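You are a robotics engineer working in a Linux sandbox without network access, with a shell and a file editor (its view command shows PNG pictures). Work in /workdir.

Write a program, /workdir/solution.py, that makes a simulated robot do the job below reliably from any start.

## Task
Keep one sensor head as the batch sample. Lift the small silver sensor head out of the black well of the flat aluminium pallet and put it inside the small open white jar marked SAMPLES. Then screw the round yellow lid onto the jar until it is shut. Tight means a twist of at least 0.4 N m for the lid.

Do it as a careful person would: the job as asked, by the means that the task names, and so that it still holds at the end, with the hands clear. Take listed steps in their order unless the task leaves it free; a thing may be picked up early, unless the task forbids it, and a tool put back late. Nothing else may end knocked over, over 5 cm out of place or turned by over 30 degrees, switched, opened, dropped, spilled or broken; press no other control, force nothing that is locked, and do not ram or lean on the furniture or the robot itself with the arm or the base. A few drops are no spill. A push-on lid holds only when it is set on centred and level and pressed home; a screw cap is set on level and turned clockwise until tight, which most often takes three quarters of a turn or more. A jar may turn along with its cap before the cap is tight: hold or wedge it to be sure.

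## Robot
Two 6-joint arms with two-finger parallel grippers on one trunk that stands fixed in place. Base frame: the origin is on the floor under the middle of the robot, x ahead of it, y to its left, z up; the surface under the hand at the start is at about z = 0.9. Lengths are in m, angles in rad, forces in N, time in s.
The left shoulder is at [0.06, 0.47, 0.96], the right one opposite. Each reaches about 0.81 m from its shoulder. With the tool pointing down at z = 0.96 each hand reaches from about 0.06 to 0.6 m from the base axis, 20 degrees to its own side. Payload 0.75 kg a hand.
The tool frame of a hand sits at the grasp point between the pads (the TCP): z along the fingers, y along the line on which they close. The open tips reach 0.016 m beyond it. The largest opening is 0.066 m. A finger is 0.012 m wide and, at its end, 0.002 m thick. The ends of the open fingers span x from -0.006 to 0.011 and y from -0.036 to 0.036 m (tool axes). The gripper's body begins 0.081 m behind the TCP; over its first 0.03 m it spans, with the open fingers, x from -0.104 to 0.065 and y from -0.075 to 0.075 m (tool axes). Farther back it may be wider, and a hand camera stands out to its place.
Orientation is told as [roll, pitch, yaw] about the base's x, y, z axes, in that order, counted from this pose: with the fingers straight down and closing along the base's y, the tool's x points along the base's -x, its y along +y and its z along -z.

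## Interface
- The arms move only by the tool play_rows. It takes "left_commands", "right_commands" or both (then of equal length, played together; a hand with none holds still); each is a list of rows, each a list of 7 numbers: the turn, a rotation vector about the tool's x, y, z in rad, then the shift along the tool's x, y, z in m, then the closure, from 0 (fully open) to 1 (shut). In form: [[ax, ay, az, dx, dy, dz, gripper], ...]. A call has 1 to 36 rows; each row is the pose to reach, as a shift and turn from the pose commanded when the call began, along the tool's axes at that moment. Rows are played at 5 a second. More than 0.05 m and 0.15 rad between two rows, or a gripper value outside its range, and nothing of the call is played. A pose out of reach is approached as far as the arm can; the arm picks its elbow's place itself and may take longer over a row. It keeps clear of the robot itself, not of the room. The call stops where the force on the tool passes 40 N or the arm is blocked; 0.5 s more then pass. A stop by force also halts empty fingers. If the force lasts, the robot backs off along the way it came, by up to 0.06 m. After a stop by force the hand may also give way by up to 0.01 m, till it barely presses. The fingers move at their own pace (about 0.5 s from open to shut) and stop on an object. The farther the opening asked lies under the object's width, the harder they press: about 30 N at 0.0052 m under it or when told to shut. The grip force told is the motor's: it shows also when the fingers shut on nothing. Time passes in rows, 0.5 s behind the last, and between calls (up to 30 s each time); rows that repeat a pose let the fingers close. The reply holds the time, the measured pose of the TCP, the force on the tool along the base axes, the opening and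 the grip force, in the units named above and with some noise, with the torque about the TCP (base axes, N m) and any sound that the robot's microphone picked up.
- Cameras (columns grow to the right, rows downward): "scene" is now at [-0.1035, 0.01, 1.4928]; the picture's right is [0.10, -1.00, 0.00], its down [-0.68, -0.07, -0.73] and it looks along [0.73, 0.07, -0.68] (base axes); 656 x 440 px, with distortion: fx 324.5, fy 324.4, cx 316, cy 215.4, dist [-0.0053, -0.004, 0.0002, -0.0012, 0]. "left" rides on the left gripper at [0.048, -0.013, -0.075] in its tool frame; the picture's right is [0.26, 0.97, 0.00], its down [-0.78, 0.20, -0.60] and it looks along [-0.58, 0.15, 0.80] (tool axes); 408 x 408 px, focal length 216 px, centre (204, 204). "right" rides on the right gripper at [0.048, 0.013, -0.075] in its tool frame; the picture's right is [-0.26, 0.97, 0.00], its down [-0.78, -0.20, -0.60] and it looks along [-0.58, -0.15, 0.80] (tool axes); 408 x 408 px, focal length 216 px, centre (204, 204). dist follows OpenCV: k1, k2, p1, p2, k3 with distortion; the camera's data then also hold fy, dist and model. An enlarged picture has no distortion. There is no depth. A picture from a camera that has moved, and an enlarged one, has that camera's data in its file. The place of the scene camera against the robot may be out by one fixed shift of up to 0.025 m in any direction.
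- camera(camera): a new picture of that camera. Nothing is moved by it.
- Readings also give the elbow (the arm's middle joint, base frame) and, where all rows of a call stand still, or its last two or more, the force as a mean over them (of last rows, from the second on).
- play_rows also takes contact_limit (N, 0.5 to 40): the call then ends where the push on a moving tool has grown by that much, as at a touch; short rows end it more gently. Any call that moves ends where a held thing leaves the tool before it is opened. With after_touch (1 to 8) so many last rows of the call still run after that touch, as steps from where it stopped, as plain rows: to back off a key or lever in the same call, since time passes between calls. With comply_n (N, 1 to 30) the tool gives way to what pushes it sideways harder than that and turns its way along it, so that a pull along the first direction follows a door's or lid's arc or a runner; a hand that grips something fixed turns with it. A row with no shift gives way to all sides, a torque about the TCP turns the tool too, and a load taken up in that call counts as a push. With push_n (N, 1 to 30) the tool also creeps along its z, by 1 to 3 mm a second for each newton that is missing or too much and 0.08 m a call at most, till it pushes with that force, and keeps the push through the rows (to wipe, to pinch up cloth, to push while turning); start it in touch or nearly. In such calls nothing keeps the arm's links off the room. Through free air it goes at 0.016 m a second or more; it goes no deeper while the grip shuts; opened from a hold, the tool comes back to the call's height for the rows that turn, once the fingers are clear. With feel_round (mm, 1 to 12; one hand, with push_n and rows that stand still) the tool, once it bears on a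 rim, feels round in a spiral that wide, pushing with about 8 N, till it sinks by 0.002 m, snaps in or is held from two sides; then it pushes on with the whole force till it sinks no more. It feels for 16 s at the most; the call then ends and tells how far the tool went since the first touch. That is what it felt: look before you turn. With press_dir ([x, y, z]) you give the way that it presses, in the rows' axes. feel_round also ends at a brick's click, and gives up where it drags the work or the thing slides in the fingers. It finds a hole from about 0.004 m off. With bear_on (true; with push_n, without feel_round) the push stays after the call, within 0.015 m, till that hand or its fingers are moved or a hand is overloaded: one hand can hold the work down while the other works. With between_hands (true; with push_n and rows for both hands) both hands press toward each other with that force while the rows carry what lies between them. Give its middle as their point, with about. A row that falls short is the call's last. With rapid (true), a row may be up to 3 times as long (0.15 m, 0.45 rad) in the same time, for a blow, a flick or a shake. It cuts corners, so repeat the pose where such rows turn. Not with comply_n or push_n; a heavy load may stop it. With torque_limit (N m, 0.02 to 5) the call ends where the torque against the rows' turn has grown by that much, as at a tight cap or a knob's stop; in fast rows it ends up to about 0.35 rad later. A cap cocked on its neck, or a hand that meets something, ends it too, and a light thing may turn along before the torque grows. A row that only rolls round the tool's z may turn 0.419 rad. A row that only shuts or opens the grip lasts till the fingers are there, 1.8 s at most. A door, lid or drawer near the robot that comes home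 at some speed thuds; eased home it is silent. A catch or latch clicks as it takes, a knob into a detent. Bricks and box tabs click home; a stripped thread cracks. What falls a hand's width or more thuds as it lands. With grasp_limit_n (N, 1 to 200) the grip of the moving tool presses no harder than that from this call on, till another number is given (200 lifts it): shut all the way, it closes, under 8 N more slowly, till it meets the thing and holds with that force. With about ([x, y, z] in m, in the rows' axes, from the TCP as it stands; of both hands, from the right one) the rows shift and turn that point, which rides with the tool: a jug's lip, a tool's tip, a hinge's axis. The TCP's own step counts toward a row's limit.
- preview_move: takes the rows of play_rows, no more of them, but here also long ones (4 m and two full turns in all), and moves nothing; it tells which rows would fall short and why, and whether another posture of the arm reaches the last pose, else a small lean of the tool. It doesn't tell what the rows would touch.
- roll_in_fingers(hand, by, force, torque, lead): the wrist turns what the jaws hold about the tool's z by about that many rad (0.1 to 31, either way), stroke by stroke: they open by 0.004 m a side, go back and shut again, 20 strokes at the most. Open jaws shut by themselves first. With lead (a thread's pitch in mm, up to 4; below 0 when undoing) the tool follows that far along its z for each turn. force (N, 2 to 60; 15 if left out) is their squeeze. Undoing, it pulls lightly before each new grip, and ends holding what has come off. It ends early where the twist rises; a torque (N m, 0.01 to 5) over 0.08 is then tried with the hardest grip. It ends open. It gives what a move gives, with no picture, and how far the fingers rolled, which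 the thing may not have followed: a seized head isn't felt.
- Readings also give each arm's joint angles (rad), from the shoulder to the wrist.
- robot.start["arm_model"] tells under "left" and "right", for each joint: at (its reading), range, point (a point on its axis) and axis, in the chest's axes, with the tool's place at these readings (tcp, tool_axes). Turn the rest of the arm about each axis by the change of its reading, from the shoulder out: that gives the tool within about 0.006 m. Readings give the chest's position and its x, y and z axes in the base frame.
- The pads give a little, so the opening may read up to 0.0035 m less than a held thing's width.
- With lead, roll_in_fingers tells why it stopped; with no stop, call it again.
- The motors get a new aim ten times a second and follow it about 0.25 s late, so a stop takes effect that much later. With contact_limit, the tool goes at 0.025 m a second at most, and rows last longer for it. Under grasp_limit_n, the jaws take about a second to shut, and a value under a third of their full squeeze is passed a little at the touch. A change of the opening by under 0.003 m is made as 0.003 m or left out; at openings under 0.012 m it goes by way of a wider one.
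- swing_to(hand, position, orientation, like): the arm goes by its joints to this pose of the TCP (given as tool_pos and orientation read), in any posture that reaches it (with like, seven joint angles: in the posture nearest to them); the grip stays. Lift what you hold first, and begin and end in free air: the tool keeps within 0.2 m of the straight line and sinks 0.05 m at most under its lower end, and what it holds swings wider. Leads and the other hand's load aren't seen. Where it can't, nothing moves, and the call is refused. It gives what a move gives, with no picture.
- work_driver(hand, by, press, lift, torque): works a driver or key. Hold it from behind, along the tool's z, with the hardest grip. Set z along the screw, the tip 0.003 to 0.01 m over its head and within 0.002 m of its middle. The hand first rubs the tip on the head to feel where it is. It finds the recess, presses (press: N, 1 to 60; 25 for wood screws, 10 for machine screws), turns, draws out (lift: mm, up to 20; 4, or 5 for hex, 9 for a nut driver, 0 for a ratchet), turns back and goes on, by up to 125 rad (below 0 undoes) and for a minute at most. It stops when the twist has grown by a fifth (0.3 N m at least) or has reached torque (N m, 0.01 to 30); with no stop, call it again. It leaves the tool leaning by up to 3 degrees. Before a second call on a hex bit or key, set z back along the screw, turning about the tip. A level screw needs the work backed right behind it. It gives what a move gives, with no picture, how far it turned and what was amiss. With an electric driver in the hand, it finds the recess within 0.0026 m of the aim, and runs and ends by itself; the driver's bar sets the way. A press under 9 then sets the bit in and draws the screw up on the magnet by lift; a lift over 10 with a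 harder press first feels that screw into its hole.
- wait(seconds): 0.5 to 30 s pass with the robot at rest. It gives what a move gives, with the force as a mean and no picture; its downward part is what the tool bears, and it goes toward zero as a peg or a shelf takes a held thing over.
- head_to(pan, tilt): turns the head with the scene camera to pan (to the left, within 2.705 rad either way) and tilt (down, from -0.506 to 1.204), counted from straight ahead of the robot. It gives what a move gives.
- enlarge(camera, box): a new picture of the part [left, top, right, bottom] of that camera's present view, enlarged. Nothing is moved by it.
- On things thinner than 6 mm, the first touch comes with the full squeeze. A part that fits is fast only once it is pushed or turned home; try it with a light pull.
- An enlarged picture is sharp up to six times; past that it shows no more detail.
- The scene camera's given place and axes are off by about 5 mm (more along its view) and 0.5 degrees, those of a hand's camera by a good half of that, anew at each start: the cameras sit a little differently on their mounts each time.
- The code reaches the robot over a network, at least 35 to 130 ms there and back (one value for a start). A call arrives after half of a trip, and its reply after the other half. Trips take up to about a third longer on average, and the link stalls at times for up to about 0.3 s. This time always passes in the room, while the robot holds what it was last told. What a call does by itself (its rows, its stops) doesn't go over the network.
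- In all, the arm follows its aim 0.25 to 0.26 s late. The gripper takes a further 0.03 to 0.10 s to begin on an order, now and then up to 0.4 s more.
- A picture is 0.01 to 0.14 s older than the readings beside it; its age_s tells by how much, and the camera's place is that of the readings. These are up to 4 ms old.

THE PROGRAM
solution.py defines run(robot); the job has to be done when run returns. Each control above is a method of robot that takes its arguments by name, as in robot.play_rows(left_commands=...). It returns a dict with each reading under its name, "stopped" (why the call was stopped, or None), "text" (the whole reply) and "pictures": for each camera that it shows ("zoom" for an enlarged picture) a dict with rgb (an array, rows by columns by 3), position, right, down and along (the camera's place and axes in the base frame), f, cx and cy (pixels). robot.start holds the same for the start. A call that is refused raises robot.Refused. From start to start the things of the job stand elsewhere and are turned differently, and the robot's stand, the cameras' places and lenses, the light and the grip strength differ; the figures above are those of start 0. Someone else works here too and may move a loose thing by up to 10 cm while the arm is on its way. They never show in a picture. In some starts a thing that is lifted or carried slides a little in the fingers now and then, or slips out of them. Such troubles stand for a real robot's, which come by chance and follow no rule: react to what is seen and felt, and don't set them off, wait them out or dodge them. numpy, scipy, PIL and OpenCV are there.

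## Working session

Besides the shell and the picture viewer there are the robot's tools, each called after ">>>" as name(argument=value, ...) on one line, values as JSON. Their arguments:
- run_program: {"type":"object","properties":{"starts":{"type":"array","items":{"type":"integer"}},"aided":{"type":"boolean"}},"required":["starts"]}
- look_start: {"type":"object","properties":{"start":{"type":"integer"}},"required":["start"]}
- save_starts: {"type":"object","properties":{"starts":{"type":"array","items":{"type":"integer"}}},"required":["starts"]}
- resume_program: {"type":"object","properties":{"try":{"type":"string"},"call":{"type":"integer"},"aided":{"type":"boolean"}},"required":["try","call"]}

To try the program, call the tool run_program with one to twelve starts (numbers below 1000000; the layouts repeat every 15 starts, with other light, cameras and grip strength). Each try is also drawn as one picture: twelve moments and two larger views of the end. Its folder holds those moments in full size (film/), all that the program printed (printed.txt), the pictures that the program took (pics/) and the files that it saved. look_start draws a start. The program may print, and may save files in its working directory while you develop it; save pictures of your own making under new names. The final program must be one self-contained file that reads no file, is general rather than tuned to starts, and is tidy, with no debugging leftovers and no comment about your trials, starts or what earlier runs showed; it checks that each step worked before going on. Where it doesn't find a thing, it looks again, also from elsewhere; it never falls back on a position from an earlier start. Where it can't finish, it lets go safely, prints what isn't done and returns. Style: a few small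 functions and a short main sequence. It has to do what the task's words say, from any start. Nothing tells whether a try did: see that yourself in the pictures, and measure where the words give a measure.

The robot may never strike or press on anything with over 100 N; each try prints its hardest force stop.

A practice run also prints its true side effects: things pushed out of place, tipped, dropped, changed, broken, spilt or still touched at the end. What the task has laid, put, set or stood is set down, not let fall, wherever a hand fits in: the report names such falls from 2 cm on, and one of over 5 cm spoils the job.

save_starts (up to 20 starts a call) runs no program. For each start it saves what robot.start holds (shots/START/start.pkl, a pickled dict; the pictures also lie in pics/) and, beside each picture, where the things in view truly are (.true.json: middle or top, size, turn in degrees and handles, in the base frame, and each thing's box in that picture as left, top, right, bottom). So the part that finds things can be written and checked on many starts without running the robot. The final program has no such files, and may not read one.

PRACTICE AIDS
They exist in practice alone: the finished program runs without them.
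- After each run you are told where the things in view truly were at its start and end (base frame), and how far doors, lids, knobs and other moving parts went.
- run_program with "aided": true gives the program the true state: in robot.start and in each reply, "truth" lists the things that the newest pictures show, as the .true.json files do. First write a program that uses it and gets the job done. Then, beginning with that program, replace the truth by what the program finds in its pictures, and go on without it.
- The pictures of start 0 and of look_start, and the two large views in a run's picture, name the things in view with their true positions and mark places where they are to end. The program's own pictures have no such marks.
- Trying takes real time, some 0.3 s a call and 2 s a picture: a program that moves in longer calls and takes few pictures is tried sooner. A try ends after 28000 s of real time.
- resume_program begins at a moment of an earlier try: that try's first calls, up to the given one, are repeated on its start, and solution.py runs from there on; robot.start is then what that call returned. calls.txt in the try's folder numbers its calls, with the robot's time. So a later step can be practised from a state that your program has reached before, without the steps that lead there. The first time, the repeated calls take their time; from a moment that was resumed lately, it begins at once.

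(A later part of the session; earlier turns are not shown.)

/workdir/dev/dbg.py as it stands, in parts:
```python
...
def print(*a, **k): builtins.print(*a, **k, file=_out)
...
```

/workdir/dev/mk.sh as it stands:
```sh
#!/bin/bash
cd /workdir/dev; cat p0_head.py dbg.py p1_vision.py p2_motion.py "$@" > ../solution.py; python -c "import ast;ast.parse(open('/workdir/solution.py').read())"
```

>>> run_program(starts=[102,109,90,91,92,93], aided=true)

```text
start 102: the program ran to its end; ended at 263 s after 198 calls; force stops 0; side effects: none; picture: runs/041_start102/film.png
truly, at the start (base frame, m): sensor head middle [0.47, -0.04, 0.921], turned -90.0 degrees; sample jar middle [0.317, 0.106, 0.924], turned -80.0 degrees; lid middle [0.41, 0.2, 0.906], turned -90.0 degrees; red emergency stop button middle [0.548, 0.345, 0.965], slid to 0.0 (shut 0.0, open 0.006); conveyor pallet middle [0.47, -0.04, 0.912], turned -90.0 degrees; main switch middle [0.607, 0.335, 0.954], turned to 90.0 degrees (shut 0.0, open 90.0); blue reset button middle [0.553, 0.425, 0.95], slid to -0.0 (shut 0.0, open 0.003); conveyor switch middle [0.607, 0.395, 0.954], turned to 0.0 degrees (shut 0.0, open 70.0); cure time dial middle [0.72, 0.18, 1.019], turned to 0.0 degrees (shut 0.0, open 110.0)
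truly, at the end (base frame, m): sample jar middle [0.321, 0.112, 0.924], turned -107.0 degrees; lid middle [0.321, 0.112, 0.946], turned 38.0 degrees; red emergency stop button middle [0.548, 0.345, 0.965], slid to 0.0 (shut 0.0, open 0.006); blue reset button middle [0.553, 0.425, 0.95], slid to -0.0 (shut 0.0, open 0.003); black camera button middle [0.553, 0.475, 0.95], slid to -0.0 (shut 0.0, open 0.003); main switch middle [0.607, 0.335, 0.954], turned to 90.0 degrees (shut 0.0, open 90.0); conveyor switch middle [0.607, 0.395, 0.954], turned to 0.0 degrees (shut 0.0, open 70.0); transfer switch middle [0.607, 0.455, 0.954], turned to 0.0 degrees (shut 0.0, open 70.0); glue dose dial middle [0.607, 0.515, 0.954], turned to 55.0 degrees (shut 0.0, open 110.0)
truly, parts that move: red emergency stop button slides from 0 (shut) to 6 (open) mm: 0 at the start, 0 to 0 on the way, 0 at the end; main switch turns from 0 (shut) to 90 (open) degrees: 90 at the start, 90 to 90 on the way, 90 at the end; blue reset button slides from 0 (shut) to 3 (open) mm: -0 at the start, -0 to -0 on the way, -0 at the end; conveyor switch turns from 0 (shut) to 70 (open) degrees: 0 at the start, 0 to 0 on the way, 0 at the end; cure time dial turns from 0 (shut) to 110 (open) degrees: 0 at the start, 0 to 0 on the way, 0 at the end; transfer switch turns from 0 (shut) to 70 (open) degrees: 0 at the start, 0 to 0 on the way, 0 at the end; green glue button slides from 0 (shut) to 3 (open) mm: -0 at the start, -0 to -0 on the way, -0 at the end; glue dose dial turns from 0 (shut) to 110 (open) degrees: 55 at the start, 55 to 55 on the way, 55 at the end
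The lid is tight at a wrist torque of 0.76 N m.
Done: the sensor head is in the shut jar.

start 109: the program ran to its end; ended at 433 s after 335 calls; force stops 0; side effects: none; picture: runs/041_start109/film.png
truly, at the start (base frame, m): sensor head middle [0.52, -0.14, 0.921], turned -90.0 degrees; sample jar middle [0.389, 0.06, 0.924], turned -153.0 degrees; lid middle [0.46, 0.1, 0.906], turned -90.0 degrees; conveyor pallet middle [0.52, -0.14, 0.912], turned -90.0 degrees; red emergency stop button middle [0.598, 0.245, 0.965], slid to 0.0 (shut 0.0, open 0.006); blue reset button middle [0.603, 0.325, 0.95], slid to -0.0 (shut 0.0, open 0.003); top right drawer middle [0.477, -0.068, 0.748], slid to 0.0 (shut 0.0, open 0.36); main switch middle [0.657, 0.235, 0.954], turned to 90.0 degrees (shut 0.0, open 90.0)
truly, at the end (base frame, m): sample jar middle [0.389, 0.051, 0.924], turned 31.0 degrees; black camera button middle [0.603, 0.375, 0.95], slid to -0.0 (shut 0.0, open 0.003); blue reset button middle [0.603, 0.325, 0.95], slid to -0.0 (shut 0.0, open 0.003); lid middle [0.389, 0.051, 0.946], turned -88.0 degrees; white gauge button middle [0.603, 0.425, 0.95], slid to -0.0 (shut 0.0, open 0.003); red emergency stop button middle [0.598, 0.245, 0.965], slid to 0.0 (shut 0.0, open 0.006); green glue button middle [0.603, 0.475, 0.95], slid to -0.0 (shut 0.0, open 0.003); conveyor pallet middle [0.52, -0.14, 0.912], turned -90.0 degrees; transfer switch middle [0.657, 0.355, 0.954], turned to 0.0 degrees (shut 0.0, open 70.0); glue dose dial middle [0.657, 0.415, 0.954], turned to 55.0 degrees (shut 0.0, open 110.0); conveyor switch middle [0.657, 0.295, 0.954], turned to 0.0 degrees (shut 0.0, open 70.0); shuttle switch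 middle [0.657, 0.475, 0.954], turned to 0.0 degrees (shut 0.0, open 70.0); main switch middle [0.657, 0.235, 0.954], turned to 90.0 degrees (shut 0.0, open 90.0)
truly, parts that move: red emergency stop button slides from 0 (shut) to 6 (open) mm: 0 at the start, 0 to 0 on the way, 0 at the end; blue reset button slides from 0 (shut) to 3 (open) mm: -0 at the start, -0 to -0 on the way, -0 at the end; top right drawer slides from 0 (shut) to 360 (open) mm: 0 at the start, 0 to 0 on the way, 0 at the end; main switch turns from 0 (shut) to 90 (open) degrees: 90 at the start, 90 to 90 on the way, 90 at the end; black camera button slides from 0 (shut) to 3 (open) mm: -0 at the start, -0 to -0 on the way, -0 at the end; white gauge button slides from 0 (shut) to 3 (open) mm: -0 at the start, -0 to -0 on the way, -0 at the end; green glue button slides from 0 (shut) to 3 (open) mm: -0 at the start, -0 to -0 on the way, -0 at the end; transfer switch turns from 0 (shut) to 70 (open) degrees: 0 at the start, 0 to 0 on the way, 0 at the end
Setback: the fingers have missed the shut jar
The lid is tight at a wrist torque of 0.79 N m.
Done: the sensor head is in the shut jar.

start 90: the program ran to its end; ended at 494 s after 401 calls; force stops 0; side effects: none; picture: runs/041_start90/film.png
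truly, at the start (base frame, m): sensor head middle [0.47, -0.09, 0.921], turned -90.0 degrees; sample jar middle [0.406, 0.063, 0.924], turned -39.0 degrees; lid middle [0.41, 0.15, 0.906], turned -90.0 degrees; conveyor pallet middle [0.47, -0.09, 0.912], turned -90.0 degrees; red emergency stop button middle [0.548, 0.295, 0.965], slid to 0.0 (shut 0.0, open 0.006); main switch middle [0.607, 0.285, 0.954], turned to 90.0 degrees (shut 0.0, open 90.0); blue reset button middle [0.553, 0.375, 0.95], slid to -0.0 (shut 0.0, open 0.003); conveyor switch middle [0.607, 0.345, 0.954], turned to 0.0 degrees (shut 0.0, open 70.0); black camera button middle [0.553, 0.425, 0.95], slid to -0.0 (shut 0.0, open 0.003); top right drawer middle [0.427, -0.018, 0.748], slid to 0.0 (shut 0.0, open 0.36); transfer switch middle [0.607, 0.405, 0.954], turned to 0.0 degrees (shut 0.0, open 70.0); cure time dial middle [0.72, 0.13, 1.019], turned to 0.0 degrees (shut 0.0, open 110.0); white gauge button middle [0.553, 0.475, 0.95], slid to -0.0 (shut 0.0, open 0.003); purple start button middle [0.72, 0.04, 1.015], slid to -0.0 (shut 0.0, open 0.003)
truly, at the end (base frame, m): sample jar middle [0.411, 0.061, 0.924], turned 141.0 degrees; red emergency stop button middle [0.548, 0.295, 0.965], slid to 0.0 (shut 0.0, open 0.006); blue reset button middle [0.553, 0.375, 0.95], slid to -0.0 (shut 0.0, open 0.003); black camera button middle [0.553, 0.425, 0.95], slid to -0.0 (shut 0.0, open 0.003); white gauge button middle [0.553, 0.475, 0.95], slid to -0.0 (shut 0.0, open 0.003); lid middle [0.411, 0.061, 0.946], turned -141.0 degrees; conveyor switch middle [0.607, 0.345, 0.954], turned to 0.0 degrees (shut 0.0, open 70.0); transfer switch middle [0.607, 0.405, 0.954], turned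 to 0.0 degrees (shut 0.0, open 70.0); main switch middle [0.607, 0.285, 0.954], turned to 90.0 degrees (shut 0.0, open 90.0); glue dose dial middle [0.607, 0.465, 0.954], turned to 55.0 degrees (shut 0.0, open 110.0); conveyor pallet middle [0.47, -0.09, 0.912], turned -90.0 degrees
truly, parts that move: red emergency stop button slides from 0 (shut) to 6 (open) mm: 0 at the start, 0 to 0 on the way, 0 at the end; main switch turns from 0 (shut) to 90 (open) degrees: 90 at the start, 90 to 90 on the way, 90 at the end; blue reset button slides from 0 (shut) to 3 (open) mm: -0 at the start, -0 to -0 on the way, -0 at the end; conveyor switch turns from 0 (shut) to 70 (open) degrees: 0 at the start, 0 to 0 on the way, 0 at the end; black camera button slides from 0 (shut) to 3 (open) mm: -0 at the start, -0 to -0 on the way, -0 at the end; top right drawer slides from 0 (shut) to 360 (open) mm: 0 at the start, 0 to 0 on the way, 0 at the end; transfer switch turns from 0 (shut) to 70 (open) degrees: 0 at the start, 0 to 0 on the way, 0 at the end; cure time dial turns from 0 (shut) to 110 (open) degrees: 0 at the start, 0 to 0 on the way, 0 at the end
Setback: the lid doesn't go onto the neck
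Setback: the fingers have missed the shut jar
The lid is tight at a wrist torque of 0.82 N m.
Done: the sensor head is in the shut jar.

start 91: the program ran to its end; ended at 272 s after 206 calls; force stops 0; side effects: none; picture: runs/041_start91/film.png
truly, at the start (base frame, m): sensor head middle [0.47, -0.14, 0.921], turned -90.0 degrees; sample jar middle [0.379, 0.007, 0.924], turned 18.0 degrees; lid middle [0.41, 0.1, 0.906], turned -90.0 degrees; conveyor pallet middle [0.47, -0.14, 0.912], turned -90.0 degrees; red emergency stop button middle [0.548, 0.245, 0.965], slid to 0.0 (shut 0.0, open 0.006); blue reset button middle [0.553, 0.325, 0.95], slid to -0.0 (shut 0.0, open 0.003); main switch middle [0.607, 0.235, 0.954], turned to 90.0 degrees (shut 0.0, open 90.0); top right drawer middle [0.427, -0.068, 0.748], slid to 0.0 (shut 0.0, open 0.36); conveyor switch middle [0.607, 0.295, 0.954], turned to 0.0 degrees (shut 0.0, open 70.0); black camera button middle [0.553, 0.375, 0.95], slid to -0.0 (shut 0.0, open 0.003)
truly, at the end (base frame, m): sample jar middle [0.318, 0.055, 0.924], turned 6.0 degrees; black camera button middle [0.553, 0.375, 0.95], slid to -0.0 (shut 0.0, open 0.003); blue reset button middle [0.553, 0.325, 0.95], slid to -0.0 (shut 0.0, open 0.003); white gauge button middle [0.553, 0.425, 0.95], slid to -0.0 (shut 0.0, open 0.003); red emergency stop button middle [0.548, 0.245, 0.965], slid to 0.0 (shut 0.0, open 0.006); green glue button middle [0.553, 0.475, 0.95], slid to -0.0 (shut 0.0, open 0.003); lid middle [0.318, 0.055, 0.946], turned 64.0 degrees; transfer switch middle [0.607, 0.355, 0.954], turned to 0.0 degrees (shut 0.0, open 70.0); glue dose dial middle [0.607, 0.415, 0.954], turned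 to 55.0 degrees (shut 0.0, open 110.0); conveyor switch middle [0.607, 0.295, 0.954], turned to 0.0 degrees (shut 0.0, open 70.0); conveyor pallet middle [0.47, -0.14, 0.912], turned -90.0 degrees; shuttle switch middle [0.607, 0.475, 0.954], turned to 0.0 degrees (shut 0.0, open 70.0); main switch middle [0.607, 0.235, 0.954], turned to 90.0 degrees (shut 0.0, open 90.0)
truly, parts that move: red emergency stop button slides from 0 (shut) to 6 (open) mm: 0 at the start, 0 to 0 on the way, 0 at the end; blue reset button slides from 0 (shut) to 3 (open) mm: -0 at the start, -0 to -0 on the way, -0 at the end; main switch turns from 0 (shut) to 90 (open) degrees: 90 at the start, 90 to 90 on the way, 90 at the end; top right drawer slides from 0 (shut) to 360 (open) mm: 0 at the start, 0 to 0 on the way, 0 at the end; conveyor switch turns from 0 (shut) to 70 (open) degrees: 0 at the start, 0 to 0 on the way, 0 at the end; black camera button slides from 0 (shut) to 3 (open) mm: -0 at the start, -0 to -0 on the way, -0 at the end; white gauge button slides from 0 (shut) to 3 (open) mm: -0 at the start, -0 to -0 on the way, -0 at the end; green glue button slides from 0 (shut) to 3 (open) mm: -0 at the start, -0 to -0 on the way, -0 at the end
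Setback: the jar isn't where it was
The lid is tight at a wrist torque of 0.88 N m.
Done: the sensor head is in the shut jar.

start 92: the program ran to its end; ended at 254 s after 198 calls; force stops 0; side effects: none; picture: runs/041_start92/film.png
truly, at the start (base frame, m): sensor head middle [0.47, -0.04, 0.921], turned -90.0 degrees; sample jar middle [0.321, 0.133, 0.924], turned -148.0 degrees; lid middle [0.41, 0.2, 0.906], turned -90.0 degrees; conveyor pallet middle [0.47, -0.04, 0.912], turned -90.0 degrees; red emergency stop button middle [0.548, 0.345, 0.965], slid to 0.0 (shut 0.0, open 0.006); main switch middle [0.607, 0.335, 0.954], turned to 90.0 degrees (shut 0.0, open 90.0); blue reset button middle [0.553, 0.425, 0.95], slid to -0.0 (shut 0.0, open 0.003); top right drawer middle [0.427, 0.032, 0.748], slid to 0.0 (shut 0.0, open 0.36); conveyor switch middle [0.607, 0.395, 0.954], turned to 0.0 degrees (shut 0.0, open 70.0)
truly, at the end (base frame, m): sample jar middle [0.322, 0.14, 0.924], turned -173.0 degrees; lid middle [0.322, 0.14, 0.946], turned 51.0 degrees; red emergency stop button middle [0.548, 0.345, 0.965], slid to 0.0 (shut 0.0, open 0.006); blue reset button middle [0.553, 0.425, 0.95], slid to -0.0 (shut 0.0, open 0.003); black camera button middle [0.553, 0.475, 0.95], slid to -0.0 (shut 0.0, open 0.003); main switch middle [0.607, 0.335, 0.954], turned to 90.0 degrees (shut 0.0, open 90.0); conveyor switch middle [0.607, 0.395, 0.954], turned to 0.0 degrees (shut 0.0, open 70.0); transfer switch middle [0.607, 0.455, 0.954], turned to 0.0 degrees (shut 0.0, open 70.0); green glue button middle [0.553, 0.575, 0.95], slid to -0.0 (shut 0.0, open 0.003); glue dose dial middle [0.607, 0.515, 0.954], turned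 to 55.0 degrees (shut 0.0, open 110.0)
truly, parts that move: red emergency stop button slides from 0 (shut) to 6 (open) mm: 0 at the start, 0 to 0 on the way, 0 at the end; main switch turns from 0 (shut) to 90 (open) degrees: 90 at the start, 90 to 90 on the way, 90 at the end; blue reset button slides from 0 (shut) to 3 (open) mm: -0 at the start, -0 to -0 on the way, -0 at the end; top right drawer slides from 0 (shut) to 360 (open) mm: 0 at the start, 0 to 0 on the way, 0 at the end; conveyor switch turns from 0 (shut) to 70 (open) degrees: 0 at the start, 0 to 0 on the way, 0 at the end; white gauge button slides from 0 (shut) to 3 (open) mm: -0 at the start, -0 to -0 on the way, -0 at the end; transfer switch turns from 0 (shut) to 70 (open) degrees: 0 at the start, 0 to 0 on the way, 0 at the end; green glue button slides from 0 (shut) to 3 (open) mm: -0 at the start, -0 to -0 on the way, -0 at the end
The lid is tight at a wrist torque of 0.81 N m.
Done: the sensor head is in the shut jar.

start 93: the program ran to its end; ended at 320 s after 256 calls; force stops 0; side effects: none; picture: runs/041_start93/film.png
truly, at the start (base frame, m): sensor head middle [0.47, -0.09, 0.921], turned -90.0 degrees; sample jar middle [0.433, 0.075, 0.924], turned 91.0 degrees; lid middle [0.41, 0.15, 0.906], turned -90.0 degrees; red emergency stop button middle [0.548, 0.295, 0.965], slid to 0.0 (shut 0.0, open 0.006); main switch middle [0.607, 0.285, 0.954], turned to 90.0 degrees (shut 0.0, open 90.0); blue reset button middle [0.553, 0.375, 0.95], slid to -0.0 (shut 0.0, open 0.003); conveyor pallet middle [0.47, -0.09, 0.912], turned -90.0 degrees; conveyor switch middle [0.607, 0.345, 0.954], turned to 0.0 degrees (shut 0.0, open 70.0); black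 camera button middle [0.553, 0.425, 0.95], slid to -0.0 (shut 0.0, open 0.003); transfer switch middle [0.607, 0.405, 0.954], turned to 0.0 degrees (shut 0.0, open 70.0); cure time dial middle [0.72, 0.13, 1.019], turned to 0.0 degrees (shut 0.0, open 110.0); white gauge button middle [0.553, 0.475, 0.95], slid to -0.0 (shut 0.0, open 0.003); top right drawer middle [0.427, -0.018, 0.748], slid to 0.0 (shut 0.0, open 0.36); purple start button middle [0.72, 0.04, 1.015], slid to -0.0 (shut 0.0, open 0.003)
truly, at the end (base frame, m): sample jar middle [0.43, 0.073, 0.924], turned 62.0 degrees; red emergency stop button middle [0.548, 0.295, 0.965], slid to 0.0 (shut 0.0, open 0.006); blue reset button middle [0.553, 0.375, 0.95], slid to -0.0 (shut 0.0, open 0.003); black camera button middle [0.553, 0.425, 0.95], slid to -0.0 (shut 0.0, open 0.003); white gauge button middle [0.553, 0.475, 0.95], slid to -0.0 (shut 0.0, open 0.003); lid middle [0.43, 0.073, 0.946], turned 23.0 degrees; conveyor switch middle [0.607, 0.345, 0.954], turned to 0.0 degrees (shut 0.0, open 70.0); transfer switch middle [0.607, 0.405, 0.954], turned to 0.0 degrees (shut 0.0, open 70.0); main switch middle [0.607, 0.285, 0.954], turned to 90.0 degrees (shut 0.0, open 90.0); glue dose dial middle [0.607, 0.465, 0.954], turned to 55.0 degrees (shut 0.0, open 110.0); shuttle switch middle [0.607, 0.525, 0.954], turned to 0.0 degrees (shut 0.0, open 70.0); conveyor pallet middle [0.47, -0.09, 0.912], turned -90.0 degrees
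truly, parts that move: red emergency stop button slides from 0 (shut) to 6 (open) mm: 0 at the start, 0 to 0 on the way, 0 at the end; main switch turns from 0 (shut) to 90 (open) degrees: 90 at the start, 90 to 90 on the way, 90 at the end; blue reset button slides from 0 (shut) to 3 (open) mm: -0 at the start, -0 to -0 on the way, -0 at the end; conveyor switch turns from 0 (shut) to 70 (open) degrees: 0 at the start, 0 to 0 on the way, 0 at the end; black camera button slides from 0 (shut) to 3 (open) mm: -0 at the start, -0 to -0 on the way, -0 at the end; transfer switch turns from 0 (shut) to 70 (open) degrees: 0 at the start, 0 to 0 on the way, 0 at the end; cure time dial turns from 0 (shut) to 110 (open) degrees: 0 at the start, 0 to 0 on the way, 0 at the end; white gauge button slides from 0 (shut) to 3 (open) mm: -0 at the start, -0 to -0 on the way, -0 at the end
The lid is tight at a wrist torque of 0.78 N m.
Done: the sensor head is in the shut jar.
```

```bash
cd /workdir; cat > dev/an32.py <<'E'
import pickle,sys,glob,numpy as np
from scipy.spatial.transform import Rotation as R
np.set_printoptions(precision=1,suppress=True,linewidth=200)
D=np.diag([-1.,1,-1])
run=sys.argv[1]
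L=pickle.load(open(run+'/log.pkl','rb'))
if len(sys.argv)==2:
    for i,(n,kw,r) in enumerate(L):
        w=r.get('where','')
        if 'seize' in w or r.get('stopped'): print(i,w.replace('shut_jar/','').replace('/grip/play',''),'%.1f %.1f'%(1000*r['left_width'],1000*r['right_width']),r.get('stopped') or '')
else:
    for i in range(int(sys.argv[2]),int(sys.argv[3])):
        n,kw,r=L[i]; w='/'.join(r.get('where','').split('/')[-4:]).replace('/play','')
        if 'left_tool_pos' not in r:
            print(i,n,w,[(t['name'][:6],t['centre'],t.get('tilt')) for t in r.get('truth') or [] if t['name'] in ('lid','sample jar','sensor head')]); continue
        F=R.from_euler('xyz',r['left_orientation']).as_matrix()@D
        print(i,w,'L',1000*np.array(r['left_tool_pos']),'R',1000*np.array(r['right_tool_pos']),'w %.1f %.1f'%(1000*r['left_width'],1000*r['right_width']),'tw %.2f'%(-np.array(r['left_moment'])@F[:,2]))
E
python dev/an32.py runs/041_start109 | grep -v "^.*fill_jar"; echo; python dev/an32.py runs/041_start90 | grep -v fill_jar
```

```text
82 start_lid/take_lid/take/seize 42.8 66.0 
154 tighten_lid/take/seize 42.8 66.0 
172 tighten_lid/hold_tilted_jar/seize 42.8 50.7 
180 tighten_lid/turn_tight/seize 42.8 50.7 
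190 tighten_lid/turn_tight/seize 42.8 50.7 
200 tighten_lid/turn_tight/seize 42.5 50.7 
210 tighten_lid/turn_tight/seize 42.2 50.7 
235 tighten_lid/turn_tight/seize 0.0 50.7 
236 tighten_lid/turn_tight/seize 63.2 50.7 
259 start_lid/take/seize 42.8 66.0 
297 tighten_lid/take/seize 42.5 66.0 
312 tighten_lid/hold_tilted_jar/seize 42.5 50.7 

118 start_lid/take_lid/take/seize 42.7 66.0 
223 tighten_lid/take/seize 42.2 66.0 
235 tighten_lid/hold_tilted_jar/seize 42.2 50.6 
243 tighten_lid/turn_tight/seize 42.2 50.6 
253 tighten_lid/turn_tight/seize 42.2 50.6 
263 tighten_lid/turn_tight/seize 42.0 50.6 
273 tighten_lid/turn_tight/seize 42.0 50.6 
286 tighten_lid/turn_tight/seize 0.0 50.6 
287 tighten_lid/turn_tight/seize 63.4 50.6 
313 start_lid/take/seize 42.7 65.5 
344 tighten_lid/take/seize 42.5 65.5 
357 tighten_lid/hold_tilted_jar/seize 42.5 50.4 
387 return_jar/carry/take/seize 50.6 65.5 
```

```bash
cd /workdir; python dev/an32.py runs/041_start109 207 240 | sed 's/tighten_lid\///; s/shut_jar\///' | cut -c1-125; echo;  python dev/an32.py runs/041_start90 271 289 | sed 's/tighten_lid\///; s/shut_jar\///' | cut -c1-125
```

```text
207 turn_tight/roll L [393.8  90.3 973.3] R [395.7  61.1 942.5] w 42.5 50.7 tw -0.00
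208 turn_tight/grip L [394.5  91.1 973. ] R [395.6  61.1 942.3] w 54.4 50.7 tw 0.05
209 turn_tight/roll L [395.6  90.2 973.8] R [395.3  60.9 942.1] w 54.4 50.7 tw -0.05
210 turn_tight/seize/grip L [395.6  90.3 973.7] R [395.   61.  941.9] w 42.2 50.7 tw 0.05
211 turn_tight/roll L [394.5  90.9 973.5] R [394.   61.5 941.8] w 42.2 50.7 tw 0.26
212 turn_tight/roll L [394.4  90.8 973.6] R [394.1  61.5 941.8] w 42.2 50.7 tw 0.33
213 turn_tight/roll L [394.4  90.7 973.6] R [394.2  61.5 941.9] w 42.2 50.7 tw 0.41
214 turn_tight/roll L [394.3  90.5 973.8] R [394.3  61.5 941.9] w 42.2 50.7 tw 0.48
215 turn_tight/roll L [394.5  90.6 973.7] R [394.5  61.4 942. ] w 42.2 50.7 tw 0.23
216 turn_tight/roll L [394.5  90.7 973.7] R [394.5  61.5 942. ] w 42.2 50.7 tw 0.28
217 turn_tight/roll L [394.2  89.7 974.2] R [394.8  61.3 941.9] w 42.2 50.7 tw 0.47
218 turn_tight/roll L [393.9  89.2 974.5] R [394.7  61.4 941.8] w 42.2 50.7 tw 0.56
219 turn_tight/roll L [393.4  88.5 974.6] R [394.7  61.3 941.7] w 42.2 50.7 tw 0.23
220 turn_tight/roll L [392.8  87.9 974.9] R [395.   61.2 941.6] w 42.2 50.7 tw 0.37
221 turn_tight/roll L [392.4  87.4 975.1] R [395.3  60.9 941.5] w 42.2 50.7 tw 0.39
222 turn_tight/roll L [392.   87.  975.2] R [395.7  60.6 941.4] w 42.2 50.7 tw 0.40
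223 turn_tight/roll L [391.7  87.1 975.3] R [396.   60.3 941.4] w 42.2 50.7 tw 0.46
224 turn_tight/roll L [391.1  86.6 975.3] R [396.9  59.9 941.3] w 41.8 50.7 tw 0.29
225 turn_tight/roll L [390.8  86.3 975.3] R [397.7  59.6 941.3] w 41.5 50.7 tw 0.40
226 turn_tight/roll L [391.   86.5 975.2] R [398.4  58.9 941.1] w 41.5 50.7 tw 0.53
227 turn_tight/roll L [389.6  86.  975.6] R [399.3  58.6 941.2] w 40.1 50.7 tw 0.20
228 turn_tight/grip L [393.5  89.8 974.7] R [396.4  60.2 940.9] w 54.1 50.7 tw 0.06
229 turn_tight/roll L [395.2  89.7 974.8] R [396.   60.2 940.6] w 54.1 50.7 tw -0.08
230 turn_tight/adjust/nudge L [393.5  90.6 973. ] R [395.9  60.2 940.1] w 54.1 50.7 tw -0.01
231 turn_tight/adjust/nudge L [395.1  91.5 964.1] R [395.7  59.7 938.7] w 54.1 50.7 tw 0.03
232 turn_tight/adjust/nudge L [396.5  92.4 971.6] R [395.6  59.8 938.7] w 54.1 50.7 tw -0.04
233 turn_tight/adjust/nudge L [394.6  90.2 970.5] R [395.5  59.9 938.7] w 54.4 50.7 tw -0.05
234 turn_tight/rest L [393.6  91.4 970.4] R [395.3  59.9 938.5] w 54.1 50.7 tw 0.04
235 turn_tight/seize/grip L [394.2  91.3 973.5] R [399.2  57.2 937.2] w 0.0 50.7 tw 0.07
236 turn_tight/seize/grip L [395.4  91.9 973.5] R [396.2  59.3 937.6] w 63.2 50.7 tw 0.09
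237 grip L [395.5  92.  973.6] R [396.1  59.4 937.6] w 63.2 66.0 tw 0.04
238 move L [395.6  92.  973.7] R [384.5   8.3 982.3] w 63.2 66.0 tw 0.09
239 park/travel/move L [395.8  92.  973.8] R [ 276.7 -378.  1131.9] w 63.2 66.0 tw 0.03

271 turn_tight/grip L [389.7 105.2 972. ] R [391.1  71.4 938.8] w 54.0 50.6 tw -0.04
272 turn_tight/roll L [389.8 105.1 972.3] R [390.8  71.6 937.9] w 54.0 50.6 tw 0.06
273 turn_tight/seize/grip L [390.5 106.3 971.7] R [390.3  71.8 937.9] w 42.0 50.6 tw -0.07
274 turn_tight/roll L [390.4 106.5 971.6] R [390.5  71.8 938. ] w 42.0 50.6 tw 0.09
275 turn_tight/roll L [390.3 106.4 971.6] R [390.6  71.8 938.1] w 42.0 50.6 tw 0.12
276 turn_tight/roll L [390.2 106.3 971.6] R [390.7  71.8 938.1] w 42.0 50.6 tw 0.01
277 turn_tight/roll L [390.  106.3 971.5] R [390.8  71.8 938.2] w 42.0 50.6 tw 0.06
278 turn_tight/roll L [389.8 106.2 971.9] R [390.8  71.8 938.2] w 42.0 50.6 tw 0.16
279 turn_tight/roll L [389.8 106.2 971.9] R [391.   71.8 938.4] w 42.0 50.6 tw 0.36
280 turn_tight/roll L [389.8 106.2 971.8] R [391.1  71.8 938.4] w 42.0 50.6 tw 0.52
281 turn_tight/roll L [389.8 106.2 971.9] R [391.1  71.8 938.4] w 42.0 50.6 tw 0.62
282 turn_tight/roll L [389.8 105.4 972. ] R [391.2  71.3 938.4] w 42.2 50.6 tw 0.36
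283 turn_tight/roll L [388.9 104.1 972.4] R [391.5  71.1 938.2] w 41.8 50.6 tw 0.06
284 turn_tight/grip L [389.2 104.5 972.3] R [391.4  71.1 938. ] w 53.8 50.6 tw 0.09
285 turn_tight/roll L [390.  104.6 972. ] R [391.   71.4 937.5] w 53.8 50.6 tw -0.06
286 turn_tight/seize/grip L [393.9 107.7 972.8] R [386.1  73.  935.2] w 0.0 50.6 tw -0.07
287 turn_tight/seize/grip L [391.6 105.4 973.5] R [389.1  71.5 935.2] w 63.4 50.6 tw 0.02
288 grip L [391.6 105.4 973.5] R [389.   71.8 935.4] w 63.4 65.5 tw -0.01
```

```bash
cd /workdir; cat final/mk.sh; cat final/f3.py
```

```text
#!/bin/bash
# mk.sh [extra files] : clean.py, and solution.py with the extras appended
cd /workdir/final; cat f1.py f2.py f3.py > clean.py; cat clean.py "$@" > ../solution.py; python -c "import ast;ast.parse(open('/workdir/solution.py').read())"; awk 'length>120{print "long line", FNR}' clean.py
# Finding things and bringing them within reach


def look_round(cell):
    """Take the hands out of the view of the head's camera, and note where it sees the things."""
    for arm in cell.arms:
        with suppress(cell.robot.Refused):
            arm.swing(PARKED[arm.name], DOWN_POSE)
        arm.calibrate()
    cell.robot.head_to(pan=0, tilt=0.85)
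    cell.tops = {thing: top for thing in ("sensor head", "lid", "jar") for top in cell.survey(thing)}
    if "sensor head" in cell.tops:
        cell.tops["pallet"] = cell.tops["sensor head"]


def strain(cell, thing, tops):
    """How far the thing, standing there, lies beyond the reach of the hands that have to work on it."""
    left = cell.left.overreach(tops + 0.014 * UP, DOWN_POSE)
    right = cell.right.overreach(tops - 0.015 * UP, cell.right.leaning(cell.tops[thing], 0.7))
    return left - 0.01 if thing == "lid" else np.maximum(left, right)


def free_spot(cell, thing):
    """The nearest place, with a free way to it, at which the hands can work on the thing."""
    top = cell.tops[thing]
    spots = top + np.mgrid[-0.2:0.2:0.005, -0.2:0.2:0.005, 0:1].reshape(3, -1).T
    faults = [strain(cell, thing, spots) + 0.015, min(top[0], TABLE_FRONT) - spots[:, 0]]
    for other, radius in ("pallet", 0.16), ("jar" if thing == "lid" else "lid", 0.08):
        if other in cell.tops:
            room = np.linalg.norm((np.linspace(top, spots, 12) - cell.tops[other])[..., :2], axis=-1) - radius
            faults += [-room[-1], -room.min(0) - 0.015]
    return spots[np.argmin(np.linalg.norm(spots - top, axis=1) + 10 * np.maximum(faults, 0).sum(0))]


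def carry(cell, thing, way):
    """Carry a thing low over the table, with whichever hand reaches both ends better."""
    ends = cell.tops[thing] + np.array([0 * way, way])
    arm = min(cell.arms, key=lambda arm: arm.overreach(ends, arm.leaning(ends[0], 0.55)).max())
    facing = arm.reaching(ends, [arm.leaning(ends[0], lean) for lean in (0.3, 0.42, 0.55)])
    depth, width = (0.004, 2 * LID_R) if thing == "lid" else (HEIGHT[thing] - 0.018, 2 * JAR_R)
    if arm.holding:
        arm.put_back()
    _, top, _ = cell.find(arm, thing)
    check(np.linalg.norm((top - ends[0])[:2]) < 0.03, f"the {thing} isn't where it was")
    cell.take(arm, thing, facing, FINGERTIP_PINCH, depth, width)
    start = arm.place
    try:
        arm.move(start + 0.008 * UP, facing, step=0.008)
        arm.settle(start + way + 0.008 * UP, facing, within=0.004, step=0.015)
    finally:
        way = (arm.place - start) * [1, 1, 0]
        cell.note(thing, cell.tops[thing] + way)
        arm.set_down(start + way, facing)


def fetch(cell, arm, *things):
    """Find one of these things, and carry it nearer if it is out of the hands' reach. Returns which it is."""
    thing, top, _ = cell.find(arm, *things)
    if strain(cell, thing, top) > 0.004:
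        carry(cell, thing, free_spot(cell, thing) - top)
        cell.find(arm, thing)
    return thing


# The sensor head


def take_head(cell):
    """Take the head by its sides, or by its ends where a wall is in the way. After a miss, try the other way."""
    arm = cell.right
    _, top, length = cell.find(arm, "sensor head")
    by_ends = beside_wall(arm.zoom(top, 0.035), top, length) != cell.head_missed
    width, heading = HEAD_SIZE[0 if by_ends else 1], arm.heading(top)
    aside = (np.arctan2(length[1], length[0]) - heading + (0 if by_ends else np.pi / 2)) % np.pi - np.pi / 2
    yaw = heading + np.pi + np.copysign(max(abs(aside), 0.2), aside)
    facing = arm.reaching(top, [attitude(yaw, lean) for lean in (0.5, 0.58, 0.65)])
    arm.grip(width + 0.023)
    top = cell.close_in(arm, "sensor head", facing, FINGERTIP_PINCH)
    arm.grip(width + 0.01)
    arm.settle(top + 0.003 * UP - facing @ FINGERTIP_PINCH, facing, within=0.0015, step=0.005)
    arm.lower(top - 0.003 * UP - facing @ FINGERTIP_PINCH, give=0.0015)
    cell.head_missed = not cell.head_missed
    arm.seize("sensor head", width)
    cell.head_taken, cell.head_missed = True, False


def over_jar(arm, mouth):
    """The attitude in which the right hand works over the jar's mouth."""
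    return arm.reaching(mouth, [arm.leaning(mouth, lean) for lean in (0.5, 0.6, 0.7)])


def aim_head(arm, mouth, facing):
    """The tool's place that puts the held head in the mouth. The first look is from behind, where more rim shows."""
    offset, ahead = facing @ FINGERTIP_PINCH, unit(facing[:, 0] * [1, 1, 0])
    for back, gap in (0.01, 0.022), (0, 0.019):
        arm.settle(mouth + gap * UP - offset - back * ahead, facing, within=0.0015, step=0.01)
        pic, pinch = arm.zoom(mouth, 0.04), arm.point(FINGERTIP_PINCH)
        seen = fit_hidden_jar(pic, jar_edges(pic, mouth, arm.fingers() + [circle(pinch, UP, 0.013)[0]]), mouth)
        check(seen is not None or not back, "the jar isn't where it was")
        mouth = mouth if seen is None else np.r_[seen[:2], mouth[2]]
        head = fit_head(pic, pinch + 0.002 * UP)
        offset = pinch - arm.place + ((head[0] - pinch) @ ahead * ahead if head else 0)
    return mouth - 0.001 * UP - offset


def release_head(arm):
    """Let go and shut the fingers again, since open ones may wedge in the mouth and lift the jar."""
    arm.grip(arm["width"] + 0.005)
    arm.grip(0)
    arm.load = "sensor head" if arm["width"] > 0.006 else None
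    check(not arm.holding, "the sensor head doesn't drop into the jar")


def head_in_jar(cell):
    """Look down into the jar."""
    arm, above = cell.right, cell.tops["jar"] + 0.04 * UP
    facing = over_jar(arm, above)
    arm.settle(above - facing @ FINGERTIP_PINCH, facing, within=0.005, step=0.01)
    arm.grip(OPENING)
    mouth = cell.follow(arm, "jar")
    return jar_filled(arm.zoom(mouth, 0.02), mouth)


def fill_jar(cell):
    """Take the head as deep into the jar's mouth as the fingers fit, let it go and see that it lies inside."""
    arm = cell.right
    fetch(cell, arm, "jar")
    if not arm.holding:
        if cell.head_taken and head_in_jar(cell):
            return
        take_head(cell)
        check(strain(cell, "jar", cell.find(arm, "jar")[1]) < 0.012, "the jar is out of reach")
    facing = over_jar(arm, cell.tops["jar"])
    arm.settle(cell.tops["jar"] - facing @ [0.035, 0, 0.055], facing, within=0.003, step=0.01)
    place = aim_head(arm, cell.follow(arm, "jar"), facing)
    arm.lower(place, give=0.006)
    release_head(arm)
    cell.note("sensor head", np.r_[place[:2], arm.table + HEAD_SIZE[2]])
    check(head_in_jar(cell), "the sensor head hasn't landed in the jar")


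# The lid


def take_lid(cell):
    """Take the lid from the table, with the fingers clear of the jar."""
    arm = cell.left
    fetch(cell, arm, "lid")
    heading, away = arm.heading(cell.tops["lid"]), cell.tops["lid"] - cell.tops["jar"]
    facing = attitude(heading + (np.arctan2(away[1], away[0]) - heading + 0.3) % np.pi - 0.3)
    cell.take(arm, "lid", facing, AXIS_PINCH, 0.0045, 2 * LID_R)


def held_lid(arm):
    """The middle of the held lid's foot, in the tool's frame. A lid that sits askew is put back."""
    near = arm.point([0, 0, 0.007])
    found = fit_raised_lid(arm.zoom(near, 0.035), near, -arm.facing[:, 2], LID_H, arm.fingers())
    if not found or found[1] @ arm.facing[:, 2] > -np.cos(0.06):
        arm.put_back()
        raise Trouble("the lid doesn't sit level in the fingers")
    return (found[0] - LID_H * found[1] - arm.place) @ arm.facing


def under_lid(arm, mouth, foot):
    """The jar's mouth by what shows of its ring under the held lid; None unless it stands on the table there."""
    lid = np.vstack([circle(arm.point(foot - [0, 0, up]), arm.facing[:, 2], LID_R + 0.0015)[0] for up in (0, LID_H)])
    pic = arm.zoom(mouth, 0.04)
    seen = fit_hidden_jar(pic, jar_edges(pic, mouth, arm.fingers() + [lid])[1:], mouth)
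    return seen if seen is not None and abs(seen[2] - mouth[2]) < 0.007 else None


def centre_lid(arm, mouth, foot):
    """Bring this point of the tool just over the mouth. Returns where the mouth was last seen."""
    arm.settle(mouth + 0.012 * UP - arm.facing @ foot, arm.leaning(mouth, 0), within=0.0015, step=0.01)
    for look in range(5):
        mouth = under_lid(arm, mouth, foot)
        check(mouth is not None, "the jar isn't under the lid")
        aim = mouth + 0.0045 * UP - arm.facing @ foot
        if not look:
            arm.lower(aim, give=0.005)
        elif np.linalg.norm((aim - arm.place)[:2]) < 0.0006:
            break
        arm.adjust(np.r_[aim[:2], arm.place[2]], 0.0005)
    return mouth


def lid_is_loose(arm, mouth, foot):
    """Lift the lid a little. A seated lid takes the jar along, which is then set down again."""
    low = arm.place
    arm.settle(low + 0.014 * UP, arm.facing, within=0.002, step=0.005)
    loose = under_lid(arm, mouth, foot) is not None
    if not loose:
        arm.lower(low - 0.006 * UP, give=0.005)
    return loose


def seat_lid(arm, mouth, foot):
    """Press the lid onto the neck and give it its first half turn, as far as the jar stays put."""
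    arm.lower(mouth - 0.013 * UP - arm.facing @ foot, give=0.008)
    check(not lid_is_loose(arm, mouth, foot), "the lid doesn't go onto the neck")
    try:
        arm.roll(3.2)
        arm.rest()
    finally:
        arm.grip(OPENING)
    arm.move(arm.place + 0.035 * UP, arm.facing, step=0.01)


def start_lid(cell):
    """Set the lid on the jar, unless it sits fast there already. Each further attempt aims a little aside."""
    arm = cell.left
    thing = fetch(cell, arm, *JARS)
    facing = arm.leaning(cell.tops[thing], 0)
    if thing == "shut jar":
        mouth = cell.take(arm, thing, facing, AXIS_PINCH, 0.004, 2 * LID_R) - 0.009 * UP
        if not lid_is_loose(arm, mouth, AXIS_PINCH + [0, 0, 0.008]):
            arm.set_down(*arm.taken)
            return
        arm.load = "lid"
    elif not arm.holding:
        take_lid(cell)
    mouth = cell.hover(arm, "jar", facing)
    arm.settle(mouth - facing @ [0.035, 0, 0.05], facing, within=0.003, step=0.01)
    mouth, foot = cell.follow(arm, "jar"), held_lid(arm) + next(cell.lid_asides)
    seat_lid(arm, centre_lid(arm, mouth, foot), foot)


def hold_tilted_jar(arm, top, axis, facing):
    """Take the body of the jar, which the other hand holds by its lid."""
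    arm.grip(OPENING)
    for back in (0.12, 0.07, 0.045):
        arm.settle(top - 0.038 * axis - back * facing[:, 2], facing, within=back / 20)
        if back < 0.1:
            top = spot_tilted_lid(arm.zoom(top - 0.01 * axis, 0.055), top, axis)
            check(top is not None, "the tilted jar can't be seen")
    arm.settle(top - 0.038 * axis - facing @ [0.003, 0, 0.008], facing, within=0.002, step=0.01)
    arm.seize("shut jar", 2 * JAR_R)


def turn_tight(arm, other):
    """Turn the lid in short strokes, each with a new grip at the same depth. Returns the most torque that it took.

    It is tight at the full torque, or at a firm one that lasts while the jar slides round in the other hand."""
    turned, twists, apart = 0.2, [], arm.place - other.place
    for _ in range(80):
        step = 0.14 if arm.twist < 0.2 else 0.07
        arm.roll(step)
        turned += step
        twists.append(arm.twist)
        held = other["width"] > 2 * JAR_R - 0.0035
        if sum(twist > FIRM_TWIST for twist in twists) > (4 if held and arm.twist < FULL_TWIST else 1):
            arm.roll(-0.05)
            return max(twists)
        check(held, "the jar is working its way out of the fingers")
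        if turned > (0.9 if arm.twist < 0.2 else 1.4):
            arm.grip(0.054)
            arm.roll(-turned)
            if abs((other.place + apart - arm.place) @ arm.facing[:, 2]) > 0.0025:
                arm.adjust(other.place + apart, 0.0015)
                arm.rest()
            arm.seize("shut jar", 2 * LID_R)
            turned = 0
    raise Trouble("the lid hasn't come tight")


def tighten_lid(cell):
    """The hands don't both fit round the upright jar, so one tilts it by the lid for the other to hold."""
    left, right = cell.arms
    fetch(cell, left, "shut jar")
    facing = right.leaning(cell.tops["shut jar"], 0.7)
    toward = unit(facing[:, 2] * [1, 1, 0])
    upright, tilt = attitude(np.arctan2(-toward[1], -toward[0]) + 0.3), rot(TILT * np.cross(UP, toward))
    top = cell.take(left, "shut jar", upright, AXIS_PINCH, 0.004, 2 * LID_R)
    start, axis = left.place, tilt @ UP
    tilted = top - SHUT_H * UP + (JAR_R * np.sin(TILT) + 0.002) * UP + SHUT_H * axis
    try:
        left.move(start + 0.004 * UP, upright, step=0.005)
        left.settle(tilted + tilt @ (start - top), tilt @ upright, within=0.002)
        left.rest()
        hold_tilted_jar(right, tilted + (right.table - left.table) * UP, axis, facing)
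        print(f"The lid is tight at a wrist torque of {turn_tight(left, right):.2f} N m.")
        cell.done.add(shut_jar)
    finally:
        if np.linalg.norm(right.place - tilted) < 0.1:
            right.grip(OPENING)
            right.move(right.place - 0.08 * facing[:, 2], facing, step=0.015)
        right.park()
        left.set_down(start, tilt.T @ left.facing)


def shut_jar(cell):
    start_lid(cell)
    tighten_lid(cell)


def return_jar(cell):
    """See that the shut jar stands upright, and put it back if the hands have moved it far."""
    for _ in range(3):
        arm = min(cell.arms, key=lambda arm: np.linalg.norm(arm.place - cell.tops["shut jar"]))
        _, top, _ = cell.find(arm, "shut jar")
        way = (cell.jar_home - top) * [1, 1, 0]
        if np.linalg.norm(way) < 0.025:
            return
        carry(cell, "shut jar", way)
    raise Trouble("the jar can't be put back")


# The job: its steps in order, each with what is amiss while it isn't done.
STEPS = {look_round: "the bench hasn't been looked over",
         fill_jar: "the sensor head isn't in the jar",
         shut_jar: "the lid isn't screwed tight onto the jar",
         return_jar: "the jar hasn't been seen to stand shut in its place"}


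def run(robot):
    cell = Cell(robot)
    for _ in range(ATTEMPTS):
        try:
            cell.recover()
            for step in STEPS:
                if step not in cell.done:
                    step(cell)
                    cell.done.add(step)
            break
        except (Trouble, robot.Refused) as trouble:
            print("Setback:", trouble)
    cell.withdraw()
    amiss = [complaint for step, complaint in STEPS.items() if step not in cell.done]
    print("Not done: " + "; ".join(amiss) + "." if amiss else "Done: the sensor head is in the shut jar.")
```

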